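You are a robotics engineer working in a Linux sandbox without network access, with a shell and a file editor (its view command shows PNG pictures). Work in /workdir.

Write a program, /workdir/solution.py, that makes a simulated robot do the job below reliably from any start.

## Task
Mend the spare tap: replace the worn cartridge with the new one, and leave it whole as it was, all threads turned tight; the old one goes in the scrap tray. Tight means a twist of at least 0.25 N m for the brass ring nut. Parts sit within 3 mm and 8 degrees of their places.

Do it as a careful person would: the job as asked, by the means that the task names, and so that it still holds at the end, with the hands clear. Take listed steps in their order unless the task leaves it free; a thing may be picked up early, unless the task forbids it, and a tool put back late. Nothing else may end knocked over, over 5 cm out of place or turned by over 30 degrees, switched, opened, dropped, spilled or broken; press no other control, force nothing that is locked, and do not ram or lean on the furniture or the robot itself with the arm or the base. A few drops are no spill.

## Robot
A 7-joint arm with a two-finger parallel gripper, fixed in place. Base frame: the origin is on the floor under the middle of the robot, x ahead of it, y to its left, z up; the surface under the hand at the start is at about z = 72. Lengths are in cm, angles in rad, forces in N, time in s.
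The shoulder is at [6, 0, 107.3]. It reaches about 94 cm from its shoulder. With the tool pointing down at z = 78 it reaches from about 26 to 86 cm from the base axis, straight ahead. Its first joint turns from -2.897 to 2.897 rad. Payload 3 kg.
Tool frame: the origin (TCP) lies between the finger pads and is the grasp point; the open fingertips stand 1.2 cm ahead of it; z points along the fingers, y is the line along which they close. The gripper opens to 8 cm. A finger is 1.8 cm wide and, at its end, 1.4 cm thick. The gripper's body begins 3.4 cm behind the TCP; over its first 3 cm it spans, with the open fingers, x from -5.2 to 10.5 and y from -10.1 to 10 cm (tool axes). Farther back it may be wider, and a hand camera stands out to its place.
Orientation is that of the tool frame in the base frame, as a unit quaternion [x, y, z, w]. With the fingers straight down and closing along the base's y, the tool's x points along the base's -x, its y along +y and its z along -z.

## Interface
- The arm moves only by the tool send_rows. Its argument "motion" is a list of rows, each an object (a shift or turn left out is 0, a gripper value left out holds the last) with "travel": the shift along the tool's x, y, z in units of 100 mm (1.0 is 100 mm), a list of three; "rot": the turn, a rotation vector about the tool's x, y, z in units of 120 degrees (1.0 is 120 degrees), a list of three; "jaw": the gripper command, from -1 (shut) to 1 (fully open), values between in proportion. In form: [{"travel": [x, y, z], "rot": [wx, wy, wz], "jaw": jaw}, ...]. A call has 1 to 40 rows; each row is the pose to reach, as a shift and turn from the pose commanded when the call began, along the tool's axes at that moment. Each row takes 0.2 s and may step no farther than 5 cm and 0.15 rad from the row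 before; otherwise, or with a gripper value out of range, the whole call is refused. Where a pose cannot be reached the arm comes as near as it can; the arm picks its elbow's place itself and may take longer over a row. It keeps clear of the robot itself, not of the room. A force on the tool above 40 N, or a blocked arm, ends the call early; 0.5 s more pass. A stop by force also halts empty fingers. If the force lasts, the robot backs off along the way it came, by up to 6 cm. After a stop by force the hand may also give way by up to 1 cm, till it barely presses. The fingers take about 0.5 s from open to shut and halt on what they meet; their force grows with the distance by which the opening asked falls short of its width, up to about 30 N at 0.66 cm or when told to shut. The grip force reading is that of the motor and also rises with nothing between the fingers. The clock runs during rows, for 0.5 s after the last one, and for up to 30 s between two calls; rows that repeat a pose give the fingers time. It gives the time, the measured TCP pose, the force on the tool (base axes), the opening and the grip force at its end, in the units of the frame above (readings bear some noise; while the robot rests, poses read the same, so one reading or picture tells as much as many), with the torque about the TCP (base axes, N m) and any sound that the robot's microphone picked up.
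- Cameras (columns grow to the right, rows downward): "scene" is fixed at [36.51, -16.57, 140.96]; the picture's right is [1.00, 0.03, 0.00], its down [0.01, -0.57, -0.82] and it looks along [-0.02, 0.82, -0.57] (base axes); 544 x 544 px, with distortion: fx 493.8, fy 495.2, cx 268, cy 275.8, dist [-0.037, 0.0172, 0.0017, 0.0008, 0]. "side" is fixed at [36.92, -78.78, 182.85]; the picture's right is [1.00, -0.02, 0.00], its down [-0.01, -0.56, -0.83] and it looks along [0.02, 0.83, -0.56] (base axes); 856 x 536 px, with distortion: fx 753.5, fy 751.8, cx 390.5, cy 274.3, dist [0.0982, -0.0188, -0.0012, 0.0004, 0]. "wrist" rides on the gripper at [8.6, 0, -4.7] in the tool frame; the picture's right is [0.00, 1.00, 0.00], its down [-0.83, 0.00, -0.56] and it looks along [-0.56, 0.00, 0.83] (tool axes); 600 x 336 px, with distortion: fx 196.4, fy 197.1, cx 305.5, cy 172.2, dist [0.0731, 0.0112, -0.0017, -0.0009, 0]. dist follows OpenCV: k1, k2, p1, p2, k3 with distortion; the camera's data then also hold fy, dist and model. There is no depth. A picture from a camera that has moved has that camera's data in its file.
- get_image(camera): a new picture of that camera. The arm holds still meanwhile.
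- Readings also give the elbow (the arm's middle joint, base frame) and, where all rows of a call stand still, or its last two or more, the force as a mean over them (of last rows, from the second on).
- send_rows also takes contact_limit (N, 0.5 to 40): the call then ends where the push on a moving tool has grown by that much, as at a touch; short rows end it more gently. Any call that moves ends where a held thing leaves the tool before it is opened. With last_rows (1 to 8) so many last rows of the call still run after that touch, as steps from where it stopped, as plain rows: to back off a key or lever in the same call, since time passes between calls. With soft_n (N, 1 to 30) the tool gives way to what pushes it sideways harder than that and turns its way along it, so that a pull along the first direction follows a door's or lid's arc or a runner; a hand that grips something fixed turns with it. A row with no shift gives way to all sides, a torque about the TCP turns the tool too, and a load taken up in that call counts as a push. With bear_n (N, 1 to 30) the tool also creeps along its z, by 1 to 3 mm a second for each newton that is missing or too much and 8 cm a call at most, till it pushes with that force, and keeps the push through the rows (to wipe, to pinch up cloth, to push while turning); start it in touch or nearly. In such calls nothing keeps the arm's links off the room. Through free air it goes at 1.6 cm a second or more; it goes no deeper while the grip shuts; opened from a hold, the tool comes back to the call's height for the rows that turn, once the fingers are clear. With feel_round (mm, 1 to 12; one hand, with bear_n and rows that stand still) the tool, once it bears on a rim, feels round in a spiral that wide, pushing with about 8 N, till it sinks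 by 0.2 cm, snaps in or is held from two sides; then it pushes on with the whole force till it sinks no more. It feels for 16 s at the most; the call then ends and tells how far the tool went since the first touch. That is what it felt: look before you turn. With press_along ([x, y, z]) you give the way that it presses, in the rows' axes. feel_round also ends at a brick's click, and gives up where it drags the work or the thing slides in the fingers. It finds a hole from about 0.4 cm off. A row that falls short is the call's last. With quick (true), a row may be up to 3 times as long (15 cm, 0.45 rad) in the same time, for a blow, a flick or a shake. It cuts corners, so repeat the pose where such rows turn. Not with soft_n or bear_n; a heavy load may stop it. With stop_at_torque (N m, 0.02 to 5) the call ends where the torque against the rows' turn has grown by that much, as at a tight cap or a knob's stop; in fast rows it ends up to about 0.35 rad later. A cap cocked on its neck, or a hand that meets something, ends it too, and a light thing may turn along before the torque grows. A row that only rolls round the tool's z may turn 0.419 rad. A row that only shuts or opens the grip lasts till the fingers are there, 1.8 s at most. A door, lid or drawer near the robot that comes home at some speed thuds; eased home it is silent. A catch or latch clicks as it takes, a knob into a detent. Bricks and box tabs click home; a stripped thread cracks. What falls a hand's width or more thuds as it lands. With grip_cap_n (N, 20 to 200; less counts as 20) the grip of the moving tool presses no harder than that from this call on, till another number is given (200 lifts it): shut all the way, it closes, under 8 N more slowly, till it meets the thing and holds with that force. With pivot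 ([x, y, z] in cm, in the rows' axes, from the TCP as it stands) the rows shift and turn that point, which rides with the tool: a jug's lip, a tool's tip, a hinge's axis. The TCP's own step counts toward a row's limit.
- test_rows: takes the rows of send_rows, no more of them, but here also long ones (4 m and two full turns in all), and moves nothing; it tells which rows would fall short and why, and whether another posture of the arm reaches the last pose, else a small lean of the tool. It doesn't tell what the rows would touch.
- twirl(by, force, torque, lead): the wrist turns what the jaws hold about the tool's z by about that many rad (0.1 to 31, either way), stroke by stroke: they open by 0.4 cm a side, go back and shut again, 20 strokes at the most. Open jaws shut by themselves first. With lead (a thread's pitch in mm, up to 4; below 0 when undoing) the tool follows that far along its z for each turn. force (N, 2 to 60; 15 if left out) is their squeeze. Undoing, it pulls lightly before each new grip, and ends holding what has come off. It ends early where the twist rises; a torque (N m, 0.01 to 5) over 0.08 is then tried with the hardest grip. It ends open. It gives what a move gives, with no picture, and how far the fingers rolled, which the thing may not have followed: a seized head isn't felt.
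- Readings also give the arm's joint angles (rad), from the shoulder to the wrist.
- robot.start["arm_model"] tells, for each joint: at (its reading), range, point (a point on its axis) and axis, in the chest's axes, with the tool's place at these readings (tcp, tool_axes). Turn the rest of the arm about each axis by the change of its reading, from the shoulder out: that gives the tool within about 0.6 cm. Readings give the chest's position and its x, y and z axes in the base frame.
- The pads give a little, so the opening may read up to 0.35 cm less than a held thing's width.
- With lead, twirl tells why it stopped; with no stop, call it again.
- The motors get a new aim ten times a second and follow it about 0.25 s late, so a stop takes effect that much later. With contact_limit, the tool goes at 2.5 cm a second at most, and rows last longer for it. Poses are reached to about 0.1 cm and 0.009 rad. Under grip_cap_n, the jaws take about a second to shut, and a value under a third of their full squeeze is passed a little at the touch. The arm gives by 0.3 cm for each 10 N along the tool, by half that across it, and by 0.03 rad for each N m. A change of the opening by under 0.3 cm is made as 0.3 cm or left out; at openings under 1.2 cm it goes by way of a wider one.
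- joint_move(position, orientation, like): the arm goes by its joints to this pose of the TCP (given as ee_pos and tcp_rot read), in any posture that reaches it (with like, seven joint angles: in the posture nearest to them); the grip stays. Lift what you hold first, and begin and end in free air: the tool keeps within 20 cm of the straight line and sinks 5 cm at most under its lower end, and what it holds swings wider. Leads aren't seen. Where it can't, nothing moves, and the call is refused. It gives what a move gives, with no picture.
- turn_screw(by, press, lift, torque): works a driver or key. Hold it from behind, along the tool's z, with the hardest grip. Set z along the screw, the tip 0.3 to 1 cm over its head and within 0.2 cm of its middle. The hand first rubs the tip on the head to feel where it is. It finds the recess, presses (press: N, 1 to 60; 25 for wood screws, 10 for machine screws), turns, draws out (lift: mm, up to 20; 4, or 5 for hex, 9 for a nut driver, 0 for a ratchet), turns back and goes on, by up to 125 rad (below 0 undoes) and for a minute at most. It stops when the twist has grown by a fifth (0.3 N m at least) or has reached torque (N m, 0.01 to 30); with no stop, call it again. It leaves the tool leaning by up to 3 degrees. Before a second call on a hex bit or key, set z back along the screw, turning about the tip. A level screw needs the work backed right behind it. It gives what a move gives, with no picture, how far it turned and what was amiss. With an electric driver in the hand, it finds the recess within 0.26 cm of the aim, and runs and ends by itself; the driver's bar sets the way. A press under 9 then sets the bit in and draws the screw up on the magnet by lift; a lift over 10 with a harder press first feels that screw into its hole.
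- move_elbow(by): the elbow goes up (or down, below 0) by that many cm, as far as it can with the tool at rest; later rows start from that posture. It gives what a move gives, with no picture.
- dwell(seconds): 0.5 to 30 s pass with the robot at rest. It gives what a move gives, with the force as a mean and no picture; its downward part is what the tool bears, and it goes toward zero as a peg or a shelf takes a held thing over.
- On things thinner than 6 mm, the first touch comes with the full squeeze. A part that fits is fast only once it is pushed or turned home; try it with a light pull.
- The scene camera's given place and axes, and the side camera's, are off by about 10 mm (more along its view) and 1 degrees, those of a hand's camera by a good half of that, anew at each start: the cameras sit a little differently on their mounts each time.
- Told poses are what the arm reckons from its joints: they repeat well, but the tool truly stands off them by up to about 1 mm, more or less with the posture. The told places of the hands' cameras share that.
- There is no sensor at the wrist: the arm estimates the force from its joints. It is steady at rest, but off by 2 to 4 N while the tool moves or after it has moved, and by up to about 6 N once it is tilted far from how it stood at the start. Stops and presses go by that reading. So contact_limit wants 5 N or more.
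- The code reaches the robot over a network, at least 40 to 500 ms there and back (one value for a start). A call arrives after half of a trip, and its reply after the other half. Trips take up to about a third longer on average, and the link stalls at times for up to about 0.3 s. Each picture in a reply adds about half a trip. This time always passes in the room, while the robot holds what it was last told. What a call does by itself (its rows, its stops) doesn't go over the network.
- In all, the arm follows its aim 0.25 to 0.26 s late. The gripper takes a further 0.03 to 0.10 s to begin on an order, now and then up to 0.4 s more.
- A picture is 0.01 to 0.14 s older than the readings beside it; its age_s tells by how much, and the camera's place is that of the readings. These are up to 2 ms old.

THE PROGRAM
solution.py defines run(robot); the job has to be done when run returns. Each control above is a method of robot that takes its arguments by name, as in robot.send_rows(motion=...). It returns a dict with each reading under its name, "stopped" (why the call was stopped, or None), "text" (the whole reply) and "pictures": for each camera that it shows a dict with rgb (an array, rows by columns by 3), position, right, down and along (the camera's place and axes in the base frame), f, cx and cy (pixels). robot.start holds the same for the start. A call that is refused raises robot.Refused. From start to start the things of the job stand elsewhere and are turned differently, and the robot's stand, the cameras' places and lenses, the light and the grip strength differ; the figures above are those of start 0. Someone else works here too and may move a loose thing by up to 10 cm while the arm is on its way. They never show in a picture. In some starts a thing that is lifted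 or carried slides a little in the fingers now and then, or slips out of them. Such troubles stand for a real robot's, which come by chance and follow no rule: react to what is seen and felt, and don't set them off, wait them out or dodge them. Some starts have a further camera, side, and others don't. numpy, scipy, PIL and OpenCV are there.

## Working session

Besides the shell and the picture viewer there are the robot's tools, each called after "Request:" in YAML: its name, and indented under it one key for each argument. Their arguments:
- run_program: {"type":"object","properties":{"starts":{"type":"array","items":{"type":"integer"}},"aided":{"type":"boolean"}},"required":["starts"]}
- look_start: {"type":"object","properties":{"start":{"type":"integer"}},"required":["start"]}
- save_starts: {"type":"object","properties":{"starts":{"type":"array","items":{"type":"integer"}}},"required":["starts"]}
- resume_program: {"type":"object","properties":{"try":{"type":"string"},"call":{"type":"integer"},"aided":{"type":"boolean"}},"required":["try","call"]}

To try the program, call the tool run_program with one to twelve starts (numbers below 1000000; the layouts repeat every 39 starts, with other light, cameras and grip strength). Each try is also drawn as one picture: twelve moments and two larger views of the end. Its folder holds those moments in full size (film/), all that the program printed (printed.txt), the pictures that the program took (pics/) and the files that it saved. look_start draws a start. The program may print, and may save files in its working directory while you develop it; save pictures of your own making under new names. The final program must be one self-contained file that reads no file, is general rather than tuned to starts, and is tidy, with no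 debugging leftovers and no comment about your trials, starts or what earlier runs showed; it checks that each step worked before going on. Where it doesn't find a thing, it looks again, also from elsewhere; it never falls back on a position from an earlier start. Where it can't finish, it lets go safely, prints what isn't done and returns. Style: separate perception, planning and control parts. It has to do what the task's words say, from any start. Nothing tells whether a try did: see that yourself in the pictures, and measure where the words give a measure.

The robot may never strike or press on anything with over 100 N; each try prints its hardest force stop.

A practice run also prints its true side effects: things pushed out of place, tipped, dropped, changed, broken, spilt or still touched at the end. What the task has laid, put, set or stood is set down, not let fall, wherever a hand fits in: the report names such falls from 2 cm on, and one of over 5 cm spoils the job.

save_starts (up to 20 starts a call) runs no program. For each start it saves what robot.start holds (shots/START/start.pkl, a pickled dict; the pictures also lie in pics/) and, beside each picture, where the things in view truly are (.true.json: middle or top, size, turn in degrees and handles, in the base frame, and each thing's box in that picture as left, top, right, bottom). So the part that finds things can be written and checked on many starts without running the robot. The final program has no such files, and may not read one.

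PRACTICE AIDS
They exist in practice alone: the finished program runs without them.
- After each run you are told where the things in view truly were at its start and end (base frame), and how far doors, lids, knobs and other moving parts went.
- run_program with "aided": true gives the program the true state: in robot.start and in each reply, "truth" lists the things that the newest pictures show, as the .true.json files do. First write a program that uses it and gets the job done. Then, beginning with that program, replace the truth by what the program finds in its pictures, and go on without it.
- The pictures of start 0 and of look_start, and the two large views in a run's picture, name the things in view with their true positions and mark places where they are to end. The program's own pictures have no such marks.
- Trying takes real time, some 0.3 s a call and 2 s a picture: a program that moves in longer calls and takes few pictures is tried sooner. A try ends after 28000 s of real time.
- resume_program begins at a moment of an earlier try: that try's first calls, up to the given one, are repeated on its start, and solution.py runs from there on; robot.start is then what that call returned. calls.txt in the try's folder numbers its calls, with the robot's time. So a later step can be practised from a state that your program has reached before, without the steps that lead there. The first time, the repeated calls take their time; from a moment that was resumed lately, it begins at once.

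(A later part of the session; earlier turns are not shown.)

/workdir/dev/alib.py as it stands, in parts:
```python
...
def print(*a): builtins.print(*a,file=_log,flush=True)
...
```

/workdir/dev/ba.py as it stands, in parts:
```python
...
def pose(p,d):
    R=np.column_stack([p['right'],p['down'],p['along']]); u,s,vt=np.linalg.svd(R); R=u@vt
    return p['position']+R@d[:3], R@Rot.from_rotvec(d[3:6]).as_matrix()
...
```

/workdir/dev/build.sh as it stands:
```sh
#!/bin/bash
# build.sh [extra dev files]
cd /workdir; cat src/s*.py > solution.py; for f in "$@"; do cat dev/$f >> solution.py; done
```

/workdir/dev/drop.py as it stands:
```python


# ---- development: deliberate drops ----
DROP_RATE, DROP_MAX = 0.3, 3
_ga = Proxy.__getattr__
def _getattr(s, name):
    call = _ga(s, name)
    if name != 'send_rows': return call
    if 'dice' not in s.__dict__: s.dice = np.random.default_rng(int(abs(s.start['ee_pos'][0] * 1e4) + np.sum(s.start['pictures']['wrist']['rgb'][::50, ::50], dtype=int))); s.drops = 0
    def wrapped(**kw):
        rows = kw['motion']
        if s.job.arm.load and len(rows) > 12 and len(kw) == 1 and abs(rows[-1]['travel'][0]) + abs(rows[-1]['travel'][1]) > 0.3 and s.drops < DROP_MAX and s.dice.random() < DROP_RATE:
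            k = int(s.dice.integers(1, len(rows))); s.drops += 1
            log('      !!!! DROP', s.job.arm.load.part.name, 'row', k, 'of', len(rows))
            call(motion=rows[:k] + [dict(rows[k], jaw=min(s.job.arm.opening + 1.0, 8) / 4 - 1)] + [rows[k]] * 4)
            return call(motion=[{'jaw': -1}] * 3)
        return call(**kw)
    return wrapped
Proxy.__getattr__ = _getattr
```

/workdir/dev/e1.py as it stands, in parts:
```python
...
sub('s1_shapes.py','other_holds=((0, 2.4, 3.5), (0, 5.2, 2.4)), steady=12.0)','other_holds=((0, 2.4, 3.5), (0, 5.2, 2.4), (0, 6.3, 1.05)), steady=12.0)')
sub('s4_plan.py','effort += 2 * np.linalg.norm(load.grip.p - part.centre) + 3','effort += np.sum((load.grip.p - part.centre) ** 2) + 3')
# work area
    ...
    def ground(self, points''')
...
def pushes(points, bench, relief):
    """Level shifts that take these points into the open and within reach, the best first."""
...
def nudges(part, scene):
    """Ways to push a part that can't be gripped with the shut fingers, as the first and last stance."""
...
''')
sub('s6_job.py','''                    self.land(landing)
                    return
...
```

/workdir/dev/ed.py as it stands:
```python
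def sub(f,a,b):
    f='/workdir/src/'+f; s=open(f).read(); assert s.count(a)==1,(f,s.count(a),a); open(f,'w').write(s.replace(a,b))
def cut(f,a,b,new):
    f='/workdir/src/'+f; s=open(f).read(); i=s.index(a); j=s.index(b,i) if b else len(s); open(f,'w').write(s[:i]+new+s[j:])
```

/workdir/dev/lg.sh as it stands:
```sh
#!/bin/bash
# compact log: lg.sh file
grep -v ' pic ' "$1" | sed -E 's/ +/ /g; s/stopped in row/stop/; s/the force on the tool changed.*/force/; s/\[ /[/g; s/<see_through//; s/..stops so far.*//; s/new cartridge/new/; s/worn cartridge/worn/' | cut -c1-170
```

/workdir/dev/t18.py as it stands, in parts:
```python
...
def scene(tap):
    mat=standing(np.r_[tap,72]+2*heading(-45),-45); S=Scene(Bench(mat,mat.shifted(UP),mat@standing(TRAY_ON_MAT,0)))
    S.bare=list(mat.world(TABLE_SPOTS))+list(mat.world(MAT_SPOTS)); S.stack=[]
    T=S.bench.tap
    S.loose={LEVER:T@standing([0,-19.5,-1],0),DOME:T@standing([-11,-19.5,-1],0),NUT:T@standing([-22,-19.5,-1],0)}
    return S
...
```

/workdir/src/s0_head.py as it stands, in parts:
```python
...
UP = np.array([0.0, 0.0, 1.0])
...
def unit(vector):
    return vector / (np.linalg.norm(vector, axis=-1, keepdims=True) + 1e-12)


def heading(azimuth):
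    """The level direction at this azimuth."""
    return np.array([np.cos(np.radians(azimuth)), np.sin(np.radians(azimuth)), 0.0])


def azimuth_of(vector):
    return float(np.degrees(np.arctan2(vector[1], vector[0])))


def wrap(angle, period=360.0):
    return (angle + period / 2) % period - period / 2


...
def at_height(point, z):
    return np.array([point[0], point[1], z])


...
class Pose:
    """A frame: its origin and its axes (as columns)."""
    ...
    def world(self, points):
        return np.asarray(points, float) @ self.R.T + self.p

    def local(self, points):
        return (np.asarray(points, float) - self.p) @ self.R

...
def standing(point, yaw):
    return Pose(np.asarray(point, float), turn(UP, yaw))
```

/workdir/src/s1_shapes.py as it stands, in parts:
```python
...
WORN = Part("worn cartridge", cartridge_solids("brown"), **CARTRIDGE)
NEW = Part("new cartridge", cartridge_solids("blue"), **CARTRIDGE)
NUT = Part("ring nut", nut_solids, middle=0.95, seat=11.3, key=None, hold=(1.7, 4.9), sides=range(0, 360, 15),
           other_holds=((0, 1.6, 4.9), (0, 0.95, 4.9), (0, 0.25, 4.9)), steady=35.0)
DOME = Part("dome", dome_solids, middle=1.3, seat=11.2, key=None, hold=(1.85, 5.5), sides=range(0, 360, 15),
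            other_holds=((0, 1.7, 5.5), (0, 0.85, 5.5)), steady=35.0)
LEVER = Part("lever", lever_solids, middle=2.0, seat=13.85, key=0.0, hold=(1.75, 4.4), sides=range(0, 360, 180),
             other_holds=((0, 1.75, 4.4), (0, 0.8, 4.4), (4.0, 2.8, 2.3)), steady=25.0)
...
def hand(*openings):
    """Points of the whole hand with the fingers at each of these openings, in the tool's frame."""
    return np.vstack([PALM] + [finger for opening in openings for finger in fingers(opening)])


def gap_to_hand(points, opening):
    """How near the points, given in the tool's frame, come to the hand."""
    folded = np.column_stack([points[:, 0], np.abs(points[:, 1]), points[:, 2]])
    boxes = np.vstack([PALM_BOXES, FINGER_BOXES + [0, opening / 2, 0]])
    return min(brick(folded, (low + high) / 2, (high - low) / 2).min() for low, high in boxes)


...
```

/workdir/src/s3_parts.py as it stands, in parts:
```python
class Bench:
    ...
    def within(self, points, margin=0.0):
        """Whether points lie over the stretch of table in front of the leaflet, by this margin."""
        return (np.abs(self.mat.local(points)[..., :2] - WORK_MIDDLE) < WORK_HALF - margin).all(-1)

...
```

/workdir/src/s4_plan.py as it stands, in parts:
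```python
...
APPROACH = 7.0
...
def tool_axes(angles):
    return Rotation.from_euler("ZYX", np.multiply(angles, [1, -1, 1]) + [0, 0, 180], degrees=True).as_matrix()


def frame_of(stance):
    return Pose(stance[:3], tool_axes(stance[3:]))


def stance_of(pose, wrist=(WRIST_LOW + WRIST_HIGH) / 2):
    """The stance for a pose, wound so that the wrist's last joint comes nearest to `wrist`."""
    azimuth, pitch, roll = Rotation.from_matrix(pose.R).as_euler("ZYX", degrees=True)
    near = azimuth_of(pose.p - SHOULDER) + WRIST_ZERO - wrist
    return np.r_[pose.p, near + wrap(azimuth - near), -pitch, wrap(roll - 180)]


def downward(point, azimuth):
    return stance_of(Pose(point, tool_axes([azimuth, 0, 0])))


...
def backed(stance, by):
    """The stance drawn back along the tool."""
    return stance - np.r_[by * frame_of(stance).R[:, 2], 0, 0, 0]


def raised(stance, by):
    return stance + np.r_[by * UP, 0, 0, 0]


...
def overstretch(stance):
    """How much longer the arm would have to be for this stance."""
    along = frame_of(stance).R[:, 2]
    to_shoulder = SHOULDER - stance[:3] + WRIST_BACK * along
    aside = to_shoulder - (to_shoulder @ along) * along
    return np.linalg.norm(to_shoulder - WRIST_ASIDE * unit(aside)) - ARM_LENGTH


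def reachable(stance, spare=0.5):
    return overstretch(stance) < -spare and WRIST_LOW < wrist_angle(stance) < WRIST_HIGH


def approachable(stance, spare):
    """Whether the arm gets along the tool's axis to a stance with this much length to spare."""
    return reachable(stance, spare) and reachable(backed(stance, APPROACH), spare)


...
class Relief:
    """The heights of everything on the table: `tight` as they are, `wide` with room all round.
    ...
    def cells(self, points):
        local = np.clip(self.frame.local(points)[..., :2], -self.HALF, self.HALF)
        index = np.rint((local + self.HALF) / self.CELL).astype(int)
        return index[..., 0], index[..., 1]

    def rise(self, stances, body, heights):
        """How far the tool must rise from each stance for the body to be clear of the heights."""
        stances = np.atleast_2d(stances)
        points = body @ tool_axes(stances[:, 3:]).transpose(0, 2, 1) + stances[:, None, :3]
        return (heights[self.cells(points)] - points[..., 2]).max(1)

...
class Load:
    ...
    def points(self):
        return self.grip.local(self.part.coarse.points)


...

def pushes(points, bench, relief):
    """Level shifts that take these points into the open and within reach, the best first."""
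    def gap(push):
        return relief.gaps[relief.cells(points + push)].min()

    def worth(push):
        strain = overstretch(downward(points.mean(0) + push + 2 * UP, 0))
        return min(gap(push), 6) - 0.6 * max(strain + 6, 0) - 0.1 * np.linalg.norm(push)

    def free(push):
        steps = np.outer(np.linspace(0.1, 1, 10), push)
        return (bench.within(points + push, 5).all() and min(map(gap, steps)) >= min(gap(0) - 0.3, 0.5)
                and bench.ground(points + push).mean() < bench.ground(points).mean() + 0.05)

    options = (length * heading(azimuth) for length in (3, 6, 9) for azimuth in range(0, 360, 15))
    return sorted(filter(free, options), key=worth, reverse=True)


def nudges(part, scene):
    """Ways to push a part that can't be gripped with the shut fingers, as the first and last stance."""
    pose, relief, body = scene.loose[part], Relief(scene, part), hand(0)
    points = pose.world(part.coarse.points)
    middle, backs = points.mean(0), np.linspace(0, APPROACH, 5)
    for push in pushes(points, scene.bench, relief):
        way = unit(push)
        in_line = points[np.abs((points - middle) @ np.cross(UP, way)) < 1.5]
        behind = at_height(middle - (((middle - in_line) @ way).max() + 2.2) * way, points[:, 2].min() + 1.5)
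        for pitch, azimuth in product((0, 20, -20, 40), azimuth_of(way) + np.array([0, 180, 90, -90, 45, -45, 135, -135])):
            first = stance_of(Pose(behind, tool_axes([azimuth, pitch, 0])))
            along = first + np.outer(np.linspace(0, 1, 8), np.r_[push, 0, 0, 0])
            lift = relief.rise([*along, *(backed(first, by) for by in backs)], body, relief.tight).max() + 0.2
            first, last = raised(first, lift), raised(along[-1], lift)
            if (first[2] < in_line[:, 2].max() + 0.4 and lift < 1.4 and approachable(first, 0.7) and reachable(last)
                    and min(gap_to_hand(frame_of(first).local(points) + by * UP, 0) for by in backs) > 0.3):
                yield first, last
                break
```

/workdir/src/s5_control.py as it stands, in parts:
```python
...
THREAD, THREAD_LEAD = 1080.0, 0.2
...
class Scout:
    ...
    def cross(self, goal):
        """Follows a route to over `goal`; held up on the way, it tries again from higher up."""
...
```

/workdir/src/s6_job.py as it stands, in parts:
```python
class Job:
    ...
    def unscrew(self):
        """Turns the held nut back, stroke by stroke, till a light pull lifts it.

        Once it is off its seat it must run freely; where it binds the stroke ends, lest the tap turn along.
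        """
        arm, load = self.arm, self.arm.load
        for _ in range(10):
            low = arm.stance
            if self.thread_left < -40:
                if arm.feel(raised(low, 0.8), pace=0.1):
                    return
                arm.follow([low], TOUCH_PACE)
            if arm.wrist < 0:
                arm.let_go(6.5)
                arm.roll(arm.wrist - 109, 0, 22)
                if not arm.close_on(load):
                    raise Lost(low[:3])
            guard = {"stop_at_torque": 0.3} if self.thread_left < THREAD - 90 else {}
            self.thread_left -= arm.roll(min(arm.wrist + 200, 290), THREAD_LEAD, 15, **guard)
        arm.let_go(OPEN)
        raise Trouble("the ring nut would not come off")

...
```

```bash
cd /workdir/dev; cat > t22.py <<'E'
from t18 import *
S=scene([54.8,60.5]); T=S.bench.tap; S.stack=[WORN,NUT,DOME]
S.loose={LEVER:T@standing([0,-9.6,0],0),NEW:T@standing([-15,-4,0],0)}
part=LEVER; pose,relief=S.loose[part],Relief(S,part); points=pose.world(part.coarse.points)
print('mean',pose.local(points.mean(0)))
P=pushes(points,S.bench,relief); print([(int(wrap(azimuth_of(p)+45)),round(np.linalg.norm(p))) for p in P])
for a,b in nudges(part,S): print(T.local(a[:3]),(b-a)[:3]@T.R,a[3:])
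E
python3 t22.py
```

```text
mean [ 2.5 -0.   2.1]
[(-120, 6), (-104, 6), (-90, 6), (-75, 6), (-135, 6), (-150, 9), (-135, 9), (-120, 9), (-104, 9), (-90, 9), (-75, 9), (-60, 9), (-90, 3), (-104, 3), (-75, 3), (-150, 6), (-120, 3), (-60, 3), (-60, 6), (-135, 3), (-45, 3), (-165, 9), (-45, 9), (-150, 3), (-30, 3), (-165, 6), (-45, 6), (-165, 3), (-15, 3), (-180, 3), (0, 3), (-180, 9), (-30, 9), (-180, 6), (-30, 6), (165, 3), (14, 3)]
[ 11.9 -12.1   1.4] [-2.9  0.8  0. ] [255.   0.  -0.]
[ -4.1 -11.4   1.4] [2.9 0.8 0. ] [195.   0.  -0.]
```

```bash
cd /workdir/dev; cat > e3.py <<'E'
from ed import *
cut('s4_plan.py','def nudges(',None,'''def nudges(part, scene):
    """Ways to push a part that can't be gripped with the shut fingers, as the first and last stance."""
    pose, relief, body = scene.loose[part], Relief(scene, part), hand(0)
    points, middle = pose.world(part.coarse.points), pose.world(part.centre)
    backs = np.linspace(0, APPROACH, 5)
    for push in pushes(points, scene.bench, relief):
        way = unit(push)
        in_line = points[np.abs((points - middle) @ np.cross(UP, way)) < 1.5]
        rear = at_height(middle - ((middle - in_line) @ way).max() * way, points[:, 2].min() + 1.5)
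        for pitch, lead, side in product((0, 20, -20, 40), (1.7, 2.4, 3.3), (0, 180, 90, -90, 45, -45, 135, -135)):
            first = stance_of(Pose(rear - lead * way, tool_axes([azimuth_of(way) + side, pitch, 0])))
            along = first + np.outer(np.linspace(0, 1, 8), np.r_[push + 0.5 * way, 0, 0, 0])
            lift = relief.rise([*along, *(backed(first, by) for by in backs)], body, relief.tight).max() + 0.2
            first, last = raised(first, lift), raised(along[-1], lift)
            if (lift < 1.4 and first[2] < in_line[:, 2].max() + 0.4 and approachable(first, 0.7) and reachable(last)
                    and min(gap_to_hand(frame_of(first).local(points) + by * UP, 0) for by in backs) > 0.3):
                yield first, last
                break
''')
E
python3 e3.py; time python3 t22.py
```

```text
mean [ 2.5 -0.   2.1]
[(-120, 6), (-104, 6), (-90, 6), (-75, 6), (-135, 6), (-150, 9), (-135, 9), (-120, 9), (-104, 9), (-90, 9), (-75, 9), (-60, 9), (-90, 3), (-104, 3), (-75, 3), (-150, 6), (-120, 3), (-60, 3), (-60, 6), (-135, 3), (-45, 3), (-165, 9), (-45, 9), (-150, 3), (-30, 3), (-165, 6), (-45, 6), (-165, 3), (-15, 3), (-180, 3), (0, 3), (-180, 9), (-30, 9), (-180, 6), (-30, 6), (165, 3), (14, 3)]
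[13.6 -9.6  1.4] [-3.5 -0.   0. ] [225.   0.   0.]
[-5.5 -9.6  1.4] [ 3.5 -0.   0. ] [225.   0.   0.]
[13.6 -9.6  1.4] [-9.5 -0.   0. ] [225.   0.   0.]
[13.6 -9.6  1.4] [-6.5 -0.   0. ] [225.   0.   0.]
[ 10.9 -12.5   1.4] [-3.4  0.9  0. ] [255.   0.  -0.]
[ -5.3 -11.    1.4] [3.4 0.9 0. ] [240.   0.  -0.]
real	0m18.616s
user	0m18.437s
sys	0m1.168s
```

```bash
cd /workdir/dev; cat > e4.py <<'E'
from ed import *
cut('s4_plan.py','def pushes(','def nudges(','''def pushes(points, bench, relief):
    """Level shifts that take these points into the open and within reach, the best first."""
    def gaps(push):
        return relief.gaps[relief.cells(points + push)]

    def worth(push):
        strain = overstretch(downward(points.mean(0) + push + 2 * UP, 0))
        return min(gaps(push).min(), 5) + min(gaps(push).mean(), 7) - max(strain + 6, 0)

    def free(push):
        narrowest = min(gaps(share * push).min() for share in np.linspace(0.1, 1, 10))
        return (narrowest >= min(gaps(0).min() - 0.3, 0.5) and bench.within(points + push, 5).all()
                and bench.ground(points + push).mean() < bench.ground(points).mean() + 0.05)

    options = (length * heading(azimuth) for length in (3, 6, 9) for azimuth in range(0, 360, 15))
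    return sorted(filter(free, options), key=worth, reverse=True)


''')
E
python3 e4.py; time python3 t22.py | tail -6; cd ..; dev/build.sh proxy.py
```

```text
[13.6 -9.6  1.4] [-9.5 -0.   0. ] [225.   0.   0.]
[13.6 -9.6  1.4] [-6.5 -0.   0. ] [225.   0.   0.]
[13.6 -9.6  1.4] [-3.5 -0.   0. ] [225.   0.   0.]
[-5.5 -9.6  1.4] [ 3.5 -0.   0. ] [225.   0.   0.]
[ -5.3 -11.    1.4] [3.4 0.9 0. ] [240.   0.  -0.]
[ 10.9 -12.5   1.4] [-3.4  0.9  0. ] [255.   0.  -0.]
real	0m18.958s
user	0m18.637s
sys	0m1.295s
```

Request:
resume_program:
  try: "029_start57"
  call: 27
  aided: true

```text
start 57: the program ran to its end; ended at 631 s after 176 calls; force stops 0; side effects: none; picture: runs/035_start57/film.png
truly, at the start (base frame, cm): new cartridge middle [41.4, 68.1, 76.5], turned -5.0 degrees; chrome dome middle [54.8, 60.5, 85.5], turned -45.0 degrees; chrome lever middle [57.7, 57.6, 89.0], turned -45.0 degrees; scrap tray top [65.8, 41.0, 73.4], turned -45.0 degrees; spare tap middle [58.5, 56.7, 79.3], turned -45.0 degrees
truly, at the end (base frame, cm): new cartridge middle [54.7, 60.5, 85.7], turned -45.0 degrees; chrome dome middle [54.8, 60.5, 85.5], turned -46.0 degrees; chrome lever middle [57.6, 57.6, 89.0], turned -45.0 degrees; worn cartridge middle [65.7, 41.1, 76.9], turned 0.0 degrees; scrap tray top [65.8, 41.0, 73.4], turned -45.0 degrees; spare tap middle [58.4, 56.8, 79.3], turned -46.0 degrees; green work board middle [56.2, 59.1, 72.5], turned -45.0 degrees; scrap tray middle [65.8, 41.0, 74.1], turned -45.0 degrees
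Done: take off the lever
Done: take off the dome
Done: take off the ring nut
Done: put the worn cartridge in the scrap tray
Done: fit the new cartridge
Done: fit the ring nut
Done: fit the dome
Done: fit the lever
```

```bash
cd /workdir; dev/lg.sh runs/035_start57/log.txt | grep -v 'travel<look_round\|measure_bench' | sed -n '10,42p' | cut -c1-150; dev/lg.sh runs/035_start57/log.txt | grep -E 'unscrew' | cut -c1-130; grep -o 'q3 -*[0-9]*' runs/035_start57/log.txt | sort -k2 -n | sed -n '1p;$p'
```

```text
 ## look_round support 14.8 area 25.4 tilt 0 7.3s
 ## look_round support 24.6 area 27.0 tilt 0 9.3s
 ## locate lever at [0.04 -9.6 0.01] yaw -45 tilt 0 | err [0.1 0.05 -0.04] yaw -0 tilt 0 rib True 16.6s
 32 test every row is in reach 
 33 t190 cross<travel<nudge n29 [13.61 -9.67 81.39] [225 0 0] q3 -4 q7 -7 F[1 3 1] w 8.00 
 34 t192 jaws<nudge<shift n3 [13.61 -9.66 81.4 ] [225 0 0] q3 -4 q7 -7 F[1 2 1] w 0.00 
 35 t193 nudge<shift<set_aside n2 [13.61 -9.51 81.41] [225 0 0] q3 -4 q7 -7 F[0 2 0] w 0.00 
 36 t197 feel<nudge<shift n13 [13.59 -9.63 74.38] [225 0 0] q3 -3 q7 -7 F[0 2 1] w 0.00 
 37 t203 feel<nudge<shift n25 [4.1 -9.61 74.46] [225 0 0] q3 -3 q7 1 F[1 1 0] w 0.00 
 ## set_aside LOST [41.33 60.44 75.01]
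 38 t205 withdraw<recover n5 [4.13 -9.62 81.41] [225 0 0] q3 -3 q7 2 F[0 1 0] w 0.00 
 39 t207 jaws<withdraw<recover n3 [4.12 -9.61 81.41] [225 0 0] q3 -3 q7 2 F[0 1 0] w 8.00 
 ## look_round support 24.4 area 27.0 tilt 0 5.8s
 ## locate lever at [-8.54 -9.54 0.01] yaw -46 tilt 0 | err [0.06 0.04 -0.04] yaw -1 tilt 0 rib True 5.8s
 ## set_aside ======== lever True 0.2s
 46 t234 cross<travel<measure_tap n27 [0.04 -0.07 95.93] [225 0 0] q3 -2 q7 6 F[1 2 -1] w 8.00 
 ## measure_tap tap [54.8 60.54 73. ] yaw -44.9 | err [0.01 0.02] 0.1 0.2s
 48 t236 cross<travel<take_off n3 [0.08 -0.02 90.47] [225 0 0] q3 -2 q7 5 F[0 3 -1] w 8.00 
 49 t239 feel<take_off<set_aside n7 [0.02 0.04 86.07] [225 0 0] q3 -2 q7 5 F[1 3 0] w 8.00 
 50 t242 jaws<close_on<take_off n3 [-0.04 0.1 86.1 ] [225 0 0] q3 -2 q7 5 F[0 2 1] w 5.44 ['heard: pop']
 51 t244 pull_free<take_off<set_aside n5 [-0.04 0.02 86.99] [225 0 0] q3 -2 q7 5 F[0 2 0] w 5.44 off[0.04 -0.07 0.04] tilt 0 
 52 t249 cross<travel<land n23 [-0.03 -19.5 76.27] [225 0 0] q3 -2 q7 7 F[0 3 0] w 5.44 off[0.04 -0.03 0.02] tilt 0 
 53 t252 feel<land<put_down n11 [-0. -19.5 73.91] [225 0 0] q3 -2 q7 7 F[0 2 1] w 5.44 off[0.11 -0.07 0.06] tilt 0 stop 8: force
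 54 t254 jaws<let_go<land n3 [-0. -19.5 73.91] [225 0 0] q3 -2 q7 7 F[0 2 0] w 8.00 
 55 t256 withdraw<land<put_down n5 [0.04 -19.52 80.91] [225 0 0] q3 -2 q7 7 F[1 2 1] w 8.00 
 ## find_again support 9.9 area 12.1 moved [-0.15 -0.08 0.01]
 ## confirm dome at [0.03 -19.52 -1. ] yaw -135 tilt 0 | err [0.03 -0.01 0. ] yaw -0 tilt 0 0.3s
 ## set_aside ======== dome True 1.1s
 57 t260 cross<travel<measure_tap n11 [0.01 -0.04 95.98] [225 0 0] q3 -1 q7 5 F[1 2 0] w 8.00 
 ## measure_tap tap [54.81 60.54 73. ] yaw -44.9 | err [0.02 0.02] 0.1 0.2s
 59 t264 cross<travel<take_off n15 [-0.03 -0.01 89.86] [140 0 0] q3 -15 q7 86 F[0 1 0] w 8.00 
 60 t267 feel<take_off<set_aside n6 [-0.01 0.04 86.09] [140 0 0] q3 -14 q7 85 F[0 1 -1] w 8.00 
 61 t269 jaws<close_on<take_off n3 [-0.02 -0.05 86.1 ] [140 0 0] q3 -14 q7 86 F[-4 -4 0] w 4.81 
 62 t274 roll<unscrew<take_off n20 [0.01 -0.02 86.28] [426 0 0] q3 32 q7 -183 F[-3 -3 0] w 4.81 off[-0.02 0.01 0.13] tilt 0 
 63 t276 jaws<let_go<unscrew n3 [0.01 -0.02 86.28] [426 0 0] q3 32 q7 -183 F[0 1 -1] w 6.51 
 64 t280 roll<unscrew<take_off n14 [-0.04 0.03 86.26] [133 0 0] q3 -12 q7 93 F[0 2 0] w 6.51 
 65 t281 jaws<close_on<unscrew n3 [-0.07 -0.03 86.24] [134 0 0] q3 -12 q7 93 F[-6 0 3] w 4.70 
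 66 t283 roll<unscrew<take_off n20 [-0.03 -0.07 86.26] [171 0 0] q3 -6 q7 58 F[-1 0 2] w 4.68 off[-0.06 -0. 0.11] tilt 0 stop 4: t
 67 t288 roll<unscrew<take_off n18 [-0.02 0.02 86.43] [429 0 0] q3 34 q7 -186 F[3 3 -1] w 4.68 off[-0.06 0.01 0.08] tilt 0 
 68 t289 jaws<let_go<unscrew n3 [-0.05 -0.04 86.41] [429 0 0] q3 34 q7 -185 F[0 1 0] w 6.49 
 69 t293 roll<unscrew<take_off n14 [0.1 -0.05 86.41] [134 0 0] q3 -10 q7 93 F[1 2 1] w 6.49 
 70 t295 jaws<close_on<unscrew n3 [-0.01 -0.03 86.42] [135 0 0] q3 -10 q7 93 F[1 2 1] w 4.75 
 71 t301 roll<unscrew<take_off n20 [0.02 -0.05 86.59] [425 0 0] q3 33 q7 -182 F[0 2 0] w 4.75 off[0.01 0. 0.14] tilt 0 
 72 t302 jaws<let_go<unscrew n3 [0.01 -0.04 86.59] [425 0 0] q3 33 q7 -182 F[0 2 0] w 6.45 
 73 t306 roll<unscrew<take_off n14 [-0.02 -0.03 86.51] [134 0 0] q3 -10 q7 93 F[-1 3 1] w 6.45 
 74 t308 jaws<close_on<unscrew n3 [-0.02 -0.03 86.53] [134 0 0] q3 -10 q7 93 F[-1 3 1] w 4.83 
 75 t310 roll<unscrew<take_off n20 [-0.02 -0.05 86.55] [172 0 0] q3 -4 q7 58 F[0 1 2] w 4.83 off[-0.04 -0.01 0.1 ] tilt 0 stop 4: 
 76 t314 roll<unscrew<take_off n18 [-0.01 -0.02 86.68] [429 0 0] q3 35 q7 -186 F[-1 0 3] w 4.83 off[-0.02 0.02 0.13] tilt 0 
 77 t317 feel<unscrew<take_off n10 [-0. -0.04 87.54] [429 0 0] q3 36 q7 -186 F[-1 2 -2] w 4.83 off[-0. 0.03 0.09] tilt 0 
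q3 -15
q3 36
```

```bash
cd /workdir/dev; cat > e5.py <<'E'
from ed import *
sub('s6_job.py','''        Once it is off its seat it must run freely; where it binds the stroke ends, lest the tap turn along.
''','''        At the thread's start it may be cocked; there a stroke ends where it binds, lest the tap turn along.
''')
sub('s6_job.py','if self.thread_left < THREAD - 90 else {}','if self.thread_left < 150 else {}')
sub('s6_job.py','for _ in range(10):\n            low','for _ in range(12):\n            low')
E
python3 e5.py; cd ..; dev/build.sh proxy.py drop.py
```

```text
(no output)
```

Request:
run_program:
  starts: [60,61,62,63,64,65,66,67,68,69,70,71]
  aided: true

```text
start 60: the program ran to its end; ended at 766 s after 319 calls; force stops 0; side effects: tap worn was dropped, not set down; picture: runs/036_start60/film.png
truly, at the start (base frame, cm): new cartridge middle [28.9, 68.5, 76.5], turned -67.0 degrees; chrome dome middle [40.7, 60.5, 85.5], turned -45.0 degrees; chrome lever middle [43.5, 57.6, 89.0], turned -45.0 degrees; scrap tray top [51.6, 41.0, 73.4], turned -45.0 degrees
truly, at the end (base frame, cm): new cartridge middle [28.9, 68.5, 76.5], turned -67.0 degrees; brass ring nut middle [41.6, 44.7, 74.0], turned -148.0 degrees; chrome dome middle [19.1, 54.4, 73.3], turned -45.0 degrees; chrome lever middle [29.8, 43.7, 74.2], turned -45.0 degrees; worn cartridge middle [37.8, 55.5, 81.0], turned -45.0 degrees; scrap tray top [51.6, 41.0, 73.4], turned -45.0 degrees; spare tap middle [44.3, 56.8, 79.3], turned -45.0 degrees; green work board middle [42.1, 59.0, 72.5], turned -45.0 degrees; scrap tray middle [51.6, 41.0, 74.1], turned -45.0 degrees
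Done: take off the lever
Done: take off the dome
Done: take off the ring nut
Stopped: the worn cartridge would not go where it should. Not done: put the worn cartridge in the scrap tray; fit the new cartridge; fit the ring nut; fit the dome; fit the lever

start 61: the program ran to its end; ended at 790 s after 287 calls; force stops 0; side effects: none; picture: runs/036_start61/film.png
truly, at the start (base frame, cm): new cartridge middle [39.4, 63.6, 76.5], turned 145.0 degrees; chrome dome middle [51.3, 56.9, 85.5], turned -45.0 degrees; chrome lever middle [54.1, 54.0, 89.0], turned -45.0 degrees; scrap tray top [62.2, 37.5, 73.4], turned -45.0 degrees
truly, at the end (base frame, cm): new cartridge middle [51.1, 57.0, 85.7], turned -44.0 degrees; chrome dome middle [51.1, 57.0, 85.5], turned -38.0 degrees; chrome lever middle [53.9, 54.1, 89.0], turned -46.0 degrees; worn cartridge middle [62.3, 37.6, 76.9], turned 0.0 degrees; scrap tray top [62.2, 37.5, 73.4], turned -45.0 degrees; spare tap middle [54.8, 53.3, 79.3], turned -45.0 degrees; green work board middle [52.7, 55.5, 72.5], turned -45.0 degrees; scrap tray middle [62.2, 37.5, 74.1], turned -45.0 degrees
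Done: take off the lever
Done: take off the dome
Done: take off the ring nut
Done: put the worn cartridge in the scrap tray
Done: fit the new cartridge
Done: fit the ring nut
Done: fit the dome
Done: fit the lever

start 62: the program ran to its end; ended at 886 s after 389 calls; force stops 0; side effects: none; picture: runs/036_start62/film.png
truly, at the start (base frame, cm): new cartridge middle [33.0, 76.2, 76.5], turned -20.0 degrees; chrome dome middle [47.7, 67.5, 85.5], turned -45.0 degrees; chrome lever middle [50.6, 64.7, 89.0], turned -45.0 degrees; scrap tray top [58.7, 48.1, 73.4], turned -45.0 degrees
truly, at the end (base frame, cm): new cartridge middle [18.4, 69.1, 75.5], turned -17.0 degrees; brass ring nut middle [26.2, 61.5, 73.0], turned -79.0 degrees; chrome dome middle [33.9, 53.7, 73.3], turned -45.0 degrees; chrome lever middle [32.0, 38.8, 74.2], turned -61.0 degrees; worn cartridge middle [57.0, 49.0, 76.9], turned -21.0 degrees; scrap tray top [58.7, 48.1, 73.4], turned -45.0 degrees; spare tap middle [51.4, 63.9, 79.3], turned -45.0 degrees; green work board middle [49.2, 66.1, 72.5], turned -45.0 degrees; scrap tray middle [58.7, 48.1, 74.1], turned -45.0 degrees
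Done: take off the lever
Done: take off the dome
Done: take off the ring nut
Done: put the worn cartridge in the scrap tray
Stopped: the new cartridge would not go where it should. Not done: fit the new cartridge; fit the ring nut; fit the dome; fit the lever

start 63: the program ran to its end; ended at 857 s after 387 calls; force stops 0; side effects: none; picture: runs/036_start63/film.png
truly, at the start (base frame, cm): new cartridge middle [45.2, 60.1, 76.5], turned -9.0 degrees; chrome dome middle [54.8, 53.4, 85.5], turned -45.0 degrees; chrome lever middle [57.7, 50.5, 89.0], turned -45.0 degrees; scrap tray top [65.8, 33.9, 73.4], turned -45.0 degrees; scrap tray middle [65.8, 33.9, 74.1], turned -45.0 degrees
truly, at the end (base frame, cm): new cartridge middle [53.2, 54.1, 85.7], turned -30.0 degrees; brass ring nut middle [53.2, 54.2, 85.2], turned 59.0 degrees; chrome dome middle [33.1, 47.4, 73.3], turned -45.0 degrees; chrome lever middle [43.8, 36.7, 74.2], turned -46.0 degrees; worn cartridge middle [65.8, 33.9, 76.9], turned 2.0 degrees; scrap tray top [65.7, 34.0, 73.4], turned -45.0 degrees; spare tap middle [57.9, 51.9, 79.3], turned -26.0 degrees; green work board middle [56.2, 52.0, 72.5], turned -45.0 degrees; scrap tray middle [65.7, 34.0, 74.1], turned -45.0 degrees
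Done: take off the lever
Done: take off the dome
Done: take off the ring nut
Done: put the worn cartridge in the scrap tray
Done: fit the new cartridge
Stopped: the ring nut would not go where it should. Not done: fit the ring nut; fit the dome; fit the lever

start 64: the program ran to its end; ended at 772 s after 326 calls; force stops 0; side effects: none; picture: runs/036_start64/film.png
truly, at the start (base frame, cm): new cartridge middle [33.6, 77.7, 76.5], turned -101.0 degrees; chrome dome middle [47.7, 67.5, 85.5], turned -45.0 degrees; chrome lever middle [50.6, 64.7, 89.0], turned -45.0 degrees; scrap tray top [58.7, 48.1, 73.4], turned -45.0 degrees
truly, at the end (base frame, cm): new cartridge middle [47.5, 67.4, 85.7], turned -45.0 degrees; chrome dome middle [47.6, 67.5, 85.5], turned 178.0 degrees; chrome lever middle [50.4, 64.7, 89.0], turned -45.0 degrees; worn cartridge middle [58.7, 47.9, 76.9], turned 0.0 degrees; scrap tray top [58.7, 48.1, 73.4], turned -45.0 degrees; spare tap middle [51.2, 63.8, 79.3], turned -45.0 degrees; green work board middle [49.1, 66.1, 72.5], turned -45.0 degrees; scrap tray middle [58.7, 48.1, 74.1], turned -45.0 degrees
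Done: take off the lever
Done: take off the dome
Done: take off the ring nut
Done: put the worn cartridge in the scrap tray
Done: fit the new cartridge
Done: fit the ring nut
Done: fit the dome
Done: fit the lever

start 65: the program ran to its end; ended at 770 s after 292 calls; force stops 0; side effects: none; picture: runs/036_start65/film.png
truly, at the start (base frame, cm): new cartridge middle [35.4, 78.5, 76.5], turned -152.0 degrees; chrome dome middle [47.7, 67.5, 85.5], turned -45.0 degrees; chrome lever middle [50.6, 64.7, 89.0], turned -45.0 degrees; scrap tray top [58.7, 48.1, 73.4], turned -45.0 degrees
truly, at the end (base frame, cm): new cartridge middle [47.5, 67.6, 85.7], turned -45.0 degrees; chrome dome middle [47.6, 67.6, 85.5], turned -176.0 degrees; chrome lever middle [50.5, 64.7, 89.0], turned -45.0 degrees; worn cartridge middle [58.8, 48.0, 76.9], turned 0.0 degrees; scrap tray top [58.7, 48.1, 73.4], turned -45.0 degrees; spare tap middle [51.3, 63.9, 79.3], turned -45.0 degrees; green work board middle [49.1, 66.1, 72.5], turned -45.0 degrees; scrap tray middle [58.7, 48.1, 74.1], turned -45.0 degrees
Done: take off the lever
Done: take off the dome
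Done: take off the ring nut
Done: put the worn cartridge in the scrap tray
Done: fit the new cartridge
Done: fit the ring nut
Done: fit the dome
Done: fit the lever

start 66: the program ran to its end; ended at 516 s after 202 calls; force stops 0; side effects: none; picture: runs/036_start66/film.png
truly, at the start (base frame, cm): new cartridge middle [43.4, 66.8, 76.5], turned -49.0 degrees; chrome dome middle [54.8, 60.5, 85.5], turned -45.0 degrees; chrome lever middle [57.7, 57.6, 89.0], turned -45.0 degrees; scrap tray top [65.8, 41.0, 73.4], turned -45.0 degrees
truly, at the end (base frame, cm): new cartridge middle [54.7, 60.5, 85.7], turned -45.0 degrees; chrome dome middle [54.8, 60.5, 85.5], turned -46.0 degrees; chrome lever middle [57.6, 57.6, 89.0], turned -45.0 degrees; worn cartridge middle [64.4, 41.8, 76.9], turned 2.0 degrees; scrap tray top [65.8, 41.0, 73.4], turned -45.0 degrees; spare tap middle [58.4, 56.8, 79.3], turned -46.0 degrees; green work board middle [56.2, 59.0, 72.5], turned -45.0 degrees; scrap tray middle [65.8, 41.0, 74.1], turned -45.0 degrees
Done: take off the lever
Done: take off the dome
Done: take off the ring nut
Done: put the worn cartridge in the scrap tray
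Done: fit the new cartridge
Done: fit the ring nut
Done: fit the dome
Done: fit the lever

start 67: the program ran to its end; ended at 506 s after 187 calls; force stops 0; side effects: tap dome on the floor; picture: runs/036_start67/film.png
truly, at the start (base frame, cm): new cartridge middle [41.5, 69.2, 76.5], turned -92.0 degrees; chrome dome middle [51.3, 64.0, 85.5], turned -45.0 degrees; chrome lever middle [54.1, 61.1, 89.0], turned -45.0 degrees; scrap tray top [62.2, 44.5, 73.4], turned -45.0 degrees; spare tap middle [55.0, 60.3, 79.3], turned -45.0 degrees; scrap tray middle [62.2, 44.5, 74.1], turned -45.0 degrees; green work board middle [52.7, 62.6, 72.5], turned -45.0 degrees
truly, at the end (base frame, cm): new cartridge middle [41.5, 69.2, 76.5], turned -92.0 degrees; brass ring nut middle [51.3, 64.0, 85.2], turned -45.0 degrees; chrome dome middle [122.6, -78.1, 1.3], turned -87.0 degrees; chrome lever middle [43.6, 39.2, 74.2], turned -136.0 degrees; worn cartridge middle [51.2, 63.9, 85.7], turned -45.0 degrees; scrap tray top [62.2, 44.6, 73.4], turned -45.0 degrees; spare tap middle [55.0, 60.3, 79.3], turned -45.0 degrees; green work board middle [52.7, 62.6, 72.5], turned -45.0 degrees; scrap tray middle [62.2, 44.6, 74.1], turned -45.0 degrees
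Done: take off the lever
Stopped: the dome could not be found. Not done: take off the dome; take off the ring nut; put the worn cartridge in the scrap tray; fit the new cartridge; fit the ring nut; fit the dome; fit the lever

start 68: the program ran to its end; ended at 725 s after 268 calls; force stops 0; side effects: none; picture: runs/036_start68/film.png
truly, at the start (base frame, cm): new cartridge middle [34.1, 63.0, 76.5], turned 29.0 degrees; chrome dome middle [47.7, 53.4, 85.5], turned -45.0 degrees; chrome lever middle [50.6, 50.5, 89.0], turned -45.0 degrees; scrap tray top [58.7, 33.9, 73.4], turned -45.0 degrees; scrap tray middle [58.7, 33.9, 74.1], turned -45.0 degrees; spare tap middle [51.4, 49.7, 79.3], turned -45.0 degrees
truly, at the end (base frame, cm): new cartridge middle [47.6, 53.5, 85.7], turned -46.0 degrees; chrome dome middle [47.7, 53.5, 85.5], turned -45.0 degrees; chrome lever middle [50.6, 50.6, 89.0], turned -45.0 degrees; worn cartridge middle [58.8, 34.0, 76.9], turned 6.0 degrees; scrap tray top [58.7, 33.9, 73.4], turned -45.0 degrees; spare tap middle [51.3, 49.7, 79.3], turned -46.0 degrees; green work board middle [49.1, 52.0, 72.5], turned -45.0 degrees; scrap tray middle [58.7, 33.9, 74.1], turned -45.0 degrees
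Done: take off the lever
Done: take off the dome
Done: take off the ring nut
Done: put the worn cartridge in the scrap tray
Done: fit the new cartridge
Done: fit the ring nut
Done: fit the dome
Done: fit the lever

start 69: the program ran to its end; ended at 462 s after 180 calls; force stops 0; side effects: none; picture: runs/036_start69/film.png
truly, at the start (base frame, cm): new cartridge middle [44.2, 70.2, 76.5], turned -171.0 degrees; chrome dome middle [54.8, 60.5, 85.5], turned -45.0 degrees; chrome lever middle [57.7, 57.6, 89.0], turned -45.0 degrees; scrap tray top [65.8, 41.0, 73.4], turned -45.0 degrees
truly, at the end (base frame, cm): new cartridge middle [54.7, 60.6, 85.7], turned -46.0 degrees; chrome dome middle [54.8, 60.6, 85.5], turned -46.0 degrees; chrome lever middle [57.6, 57.7, 89.0], turned -46.0 degrees; worn cartridge middle [65.7, 41.0, 76.9], turned 0.0 degrees; scrap tray top [65.8, 41.0, 73.4], turned -45.0 degrees; spare tap middle [58.4, 56.8, 79.3], turned -46.0 degrees; green work board middle [56.2, 59.1, 72.5], turned -45.0 degrees; scrap tray middle [65.8, 41.0, 74.1], turned -45.0 degrees
Done: take off the lever
Done: take off the dome
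Done: take off the ring nut
Done: put the worn cartridge in the scrap tray
Done: fit the new cartridge
Done: fit the ring nut
Done: fit the dome
Done: fit the lever

start 70: the program ran to its end; ended at 317 s after 128 calls; force stops 0; side effects: tap worn was dropped, not set down; picture: runs/036_start70/film.png
truly, at the start (base frame, cm): new cartridge middle [30.3, 71.9, 76.5], turned -178.0 degrees; chrome dome middle [40.7, 67.5, 85.5], turned -45.0 degrees; chrome lever middle [43.5, 64.7, 89.0], turned -45.0 degrees; scrap tray top [51.6, 48.1, 73.4], turned -45.0 degrees; spare tap middle [44.4, 63.8, 79.3], turned -45.0 degrees; scrap tray middle [51.6, 48.1, 74.1], turned -45.0 degrees; green work board middle [42.1, 66.1, 72.5], turned -45.0 degrees
truly, at the end (base frame, cm): new cartridge middle [30.3, 71.9, 76.5], turned -178.0 degrees; brass ring nut middle [19.3, 61.3, 73.0], turned -90.0 degrees; chrome dome middle [29.0, 64.2, 74.3], turned -45.0 degrees; chrome lever middle [29.8, 50.7, 74.2], turned -46.0 degrees; worn cartridge middle [48.4, 56.3, 74.8], turned -46.0 degrees; scrap tray top [51.8, 48.0, 73.4], turned -45.0 degrees; spare tap middle [44.4, 63.8, 79.3], turned -45.0 degrees; green work board middle [42.1, 66.1, 72.5], turned -45.0 degrees; scrap tray middle [51.8, 48.0, 74.1], turned -45.0 degrees
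Done: take off the lever
Done: take off the dome
Done: take off the ring nut
Stopped: the worn cartridge lies where the hand can't take it. Not done: put the worn cartridge in the scrap tray; fit the new cartridge; fit the ring nut; fit the dome; fit the lever

start 71: the program ran to its end; ended at 497 s after 182 calls; force stops 0; side effects: none; picture: runs/036_start71/film.png
truly, at the start (base frame, cm): new cartridge middle [32.9, 57.8, 76.5], turned -123.0 degrees; chrome dome middle [47.7, 46.3, 85.5], turned -45.0 degrees; chrome lever middle [50.6, 43.4, 89.0], turned -45.0 degrees; scrap tray top [58.7, 26.9, 73.4], turned -45.0 degrees
truly, at the end (base frame, cm): new cartridge middle [47.5, 46.3, 85.7], turned -45.0 degrees; chrome dome middle [47.6, 46.4, 85.5], turned -52.0 degrees; chrome lever middle [50.5, 43.6, 89.0], turned -45.0 degrees; worn cartridge middle [58.8, 27.0, 76.9], turned 34.0 degrees; scrap tray top [58.7, 26.9, 73.4], turned -45.0 degrees; spare tap middle [51.3, 42.7, 79.3], turned -45.0 degrees; green work board middle [49.2, 44.9, 72.5], turned -45.0 degrees; scrap tray middle [58.7, 26.9, 74.1], turned -45.0 degrees
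Done: take off the lever
Done: take off the dome
Done: take off the ring nut
Done: put the worn cartridge in the scrap tray
Done: fit the new cartridge
Done: fit the ring nut
Done: fit the dome
Done: fit the lever
```

```bash
cd /workdir; show(){ dev/lg.sh runs/036_start$1/log.txt | grep -v 'travel<look_round\|measure_bench\|withdraw\|jaws<\|test every' | sed -E 's/cross<travel</tr</; s/ q3 -?[0-9]+//; s/ F\[[^]]*\]//' ; }; show 60 | grep -A38 'DROP worn' | head -48 | cut -c1-140
```

```text
 !!!! DROP worn row 6 of 17
 80 t200 tr<scrap n11 [1.79 -6.29 94.12] [225 0 0] q7 19 w 1.82 off[-0.91 0.35 10.22] tilt 0 ['heard: thud']
 81 t202 tr<scrap n3 [1.77 -6.29 94.12] [225 0 0] q7 19 w 0.00 off[-0.91 0.33 10.22] tilt 0 
 ## scrap LOST [37.5 54.68 94.12]
 ## look_round support 0.7 area 15.4 tilt 0 4.3s
 ## locate worn not loose rib True 4.3s
 90 t229 tr<measure_tray n27 [16.37 -9.27 97.93] [225 0 0] q7 5 w 7.98 
 92 t232 tr<measure_tap n7 [-0.02 0.02 95.98] [225 0 0] q7 22 w 7.98 
 ## measure_tap tap [40.68 60.38 73. ] yaw -44.9 | err [0.1 -0.13] 0.1 0.2s
 94 t233 tr<take_off n3 [-0.01 -0.05 89.33] [225 0 0] q7 23 w 7.98 
 95 t235 feel<take_off<scrap n2 [0.02 0.04 88.51] [225 0 0] q7 24 w 7.98 
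 ## scrap LOST [40.68 60.38 88.55]
 ## look_round support 1.5 area 15.6 tilt 0 4.1s
 ## look_round support 1.2 area 15.4 tilt 0 4.5s
 ## locate worn not loose rib True 8.6s
 ## look_round support -1.3 area 15.0 tilt 135 4.2s
 ## look_round support 2.0 area 15.5 tilt 0 4.1s
 ## locate worn at [1.51 -5.35 4.51] yaw 67 tilt 0 | err [0.22 0.12 -0.04] yaw -158 tilt 0 rib True 8.3s
123 t307 tr<measure_tray n11 [16.15 -8.96 97.92] [225 0 0] q7 6 w 8.02 
127 t312 tr<pick n8 [1.57 -5.3 89.69] [246 0 0] q7 5 w 8.02 
129 t315 pick<shift<scrap n2 [1.52 -5.32 89.7 ] [247 0 0] q7 5 w 5.51 
 ## find_again support -0.6 area 15.3 moved [-0.49 -0.02 0. ]
 ## confirm LOST [37.98 55.53 79.71]
 ## scrap LOST [37.98 55.53 79.71]
 ## look_round support 0.8 area 14.7 tilt 0 4.0s
 ## locate worn not loose rib True 4.0s
139 t342 tr<measure_tray n27 [16.11 -8.56 98. ] [225 0 0] q7 8 w 8.02 
141 t345 tr<measure_tap n7 [-0. 0.04 95.9 ] [225 0 0] q7 26 w 8.02 
 ## measure_tap tap [40.69 60.38 73. ] yaw -44.9 | err [0.1 -0.13] 0.1 0.2s
143 t347 tr<take_off n4 [-0.04 -0.04 89.33] [225 0 0] q7 28 w 8.02 
144 t348 feel<take_off<scrap n2 [0.04 0.09 88.56] [225 0 0] q7 28 w 8.02 
 ## scrap LOST [40.69 60.38 88.55]
 ## look_round support 1.6 area 15.4 tilt 0 4.1s
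 ## look_round support 0.8 area 15.0 tilt 0 4.0s
 ## locate worn not loose rib True 8.1s
 ## look_round support -1.3 area 17.7 tilt 114 3.9s
 ## look_round support 2.3 area 16.0 tilt 0 4.4s
 ## locate worn at [1.46 -5.37 4.51] yaw -134 tilt 0 | err [0.06 -0.03 -0.04] yaw 1 tilt 0 rib True 8.3s
172 t421 tr<measure_tray n11 [16.26 -8.83 98.02] [225 0 0] q7 8 w 8.02 
```

```bash
cd /workdir; show(){ dev/lg.sh runs/036_start$1/log.txt | grep -v 'travel<look_round\|measure_bench\|withdraw\|jaws<\|test every' | sed -E 's/cross<travel</tr</; s/ q3 -?[0-9]+//; s/ F\[[^]]*\]//' ; }; show 62 | sed -n '/scrap ========/,$p' | grep -E 'DROP|locate|feel<|LOST' | head -50 | cut -c1-140
```

```text
 ## confirm LOST [33. 76.42 75.21]
 ## set_aside LOST [33. 76.42 75.21]
 ## install LOST [33. 76.42 75.21]
 ## locate new at [-20.1 2.85 0.01] yaw -120 tilt 0 | err [-0.03 -0.01 -0.04] yaw -1 tilt 0 rib True 8.0s
198 t500 feel<pick<shift n8 [-20.11 2.83 78.15] [255 -45 0] q7 -29 w 5.50 
201 t508 feel<land<shift n11 [-21.97 -18.76 77.39] [225 -30 0] q7 13 w 2.30 off[-0.13 0. -0.01] tilt 15 stop 9: force
 ## set_aside LOST [18.42 69.3 74.56]
 ## install LOST [18.42 69.3 74.56]
 ## locate new at [-22. -20.58 -0.99] yaw -138 tilt 0 | err [0.05 0.07 -0.04] yaw 11 tilt 0 rib False 3.9s
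220 t545 feel<pick<shift n8 [-22.03 -20.56 77.16] [267 0 0] q7 -28 w 5.50 
223 t550 feel<land<shift n11 [-21.94 -19.49 77.14] [270 0 0] q7 -31 w 2.30 off[-0.01 -0.03 -0.11] tilt 0 stop 9: force
 ## set_aside LOST [18.42 69.3 74.2 ]
 ## install LOST [18.42 69.3 74.2 ]
 ## locate new at [-21.91 -19.56 -0.99] yaw -150 tilt 0 | err [0.03 0.04 -0.04] yaw -4 tilt 0 rib False 3.8s
242 t588 feel<pick<shift n8 [-21.9 -19.5 77.28] [270 0 0] q7 -32 w 5.50 
245 t593 feel<land<shift n11 [-21.92 -19.48 77.31] [270 0 0] q7 -31 w 2.30 off[0.12 -0.03 0.06] tilt 0 stop 8: force
 ## set_aside LOST [18.42 69.3 74.2 ]
 ## install LOST [18.42 69.3 74.2 ]
 ## locate new at [-21.86 -19.47 -0.99] yaw -145 tilt 0 | err [0.03 0.07 -0.04] yaw 1 tilt 0 rib False 3.9s
264 t631 feel<pick<shift n8 [-21.9 -19.5 77.14] [260 0 0] q7 -21 w 5.50 
267 t636 feel<land<shift n11 [-21.95 -19.55 77.17] [270 0 0] q7 -30 w 2.30 off[0.05 0.02 -0.08] tilt 0 stop 9: force
 ## set_aside LOST [18.42 69.3 74.2 ]
 ## install LOST [18.42 69.3 74.2 ]
 ## locate new at [-21.92 -19.54 -0.99] yaw -143 tilt 0 | err [-0.06 0.05 -0.04] yaw -7 tilt 0 rib False 4.4s
286 t674 feel<pick<shift n8 [-21.96 -19.55 77.22] [262 0 0] q7 -22 w 5.50 
289 t680 feel<land<shift n11 [-21.91 -19.53 77.24] [270 0 0] q7 -30 w 2.30 off[0.14 -0.03 -0.01] tilt 0 stop 9: force
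 ## set_aside LOST [18.42 69.3 74.2 ]
 ## install LOST [18.42 69.3 74.2 ]
 ## locate new at [-21.88 -19.55 -0.99] yaw -138 tilt 0 | err [-0.04 0.1 -0.04] yaw -10 tilt 0 rib False 4.1s
308 t718 feel<pick<shift n8 [-21.84 -19.53 77.24] [267 0 0] q7 -27 w 5.50 
311 t723 feel<land<shift n11 [-21.96 -19.49 77.23] [270 0 0] q7 -29 w 2.30 off[0.1 -0.06 -0.02] tilt 0 stop 9: force
 ## set_aside LOST [18.42 69.3 74.2 ]
 ## install LOST [18.42 69.3 74.2 ]
 ## locate new at [-21.95 -19.46 -0.99] yaw -135 tilt 0 | err [-0.02 0.11 -0.04] yaw -10 tilt 0 rib False 3.8s
330 t760 feel<pick<shift n8 [-21.93 -19.45 77.25] [269 0 0] q7 -28 w 5.50 
333 t766 feel<land<shift n11 [-22.02 -19.5 77.26] [270 0 0] q7 -29 w 2.30 off[0.14 -0.01 0.01] tilt 0 stop 9: force
 ## set_aside LOST [18.42 69.3 74.2 ]
 ## install LOST [18.42 69.3 74.2 ]
 ## locate new at [-21.98 -19.51 -0.99] yaw -136 tilt 0 | err [0.02 0.1 -0.04] yaw -11 tilt 0 rib False 3.8s
352 t803 feel<pick<shift n8 [-22.03 -19.49 77.2 ] [269 0 0] q7 -27 w 5.50 
355 t809 feel<land<shift n11 [-21.98 -19.56 77.23] [270 0 0] q7 -29 w 2.30 off[0.17 -0.11 -0.02] tilt 0 stop 9: force
 ## set_aside LOST [18.42 69.3 74.2 ]
 ## install LOST [18.42 69.3 74.2 ]
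 ## locate new at [-21.89 -19.56 -0.99] yaw -132 tilt 0 | err [-0.04 0.1 -0.04] yaw -9 tilt 0 rib False 3.9s
374 t846 feel<pick<shift n8 [-21.9 -19.56 77.26] [258 0 0] q7 -17 w 5.50 
377 t852 feel<land<shift n11 [-21.99 -19.48 77.29] [270 0 0] q7 -28 w 2.30 off[0.11 -0.03 0.04] tilt 0 stop 9: force
 ## set_aside LOST [18.42 69.3 74.2 ]
 ## install LOST [18.42 69.3 74.2 ]
 ## locate new at [-21.88 -19.52 -0.99] yaw -133 tilt 0 | err [-0.01 0.12 -0.04] yaw -26 tilt 0 rib False 4.4s
```

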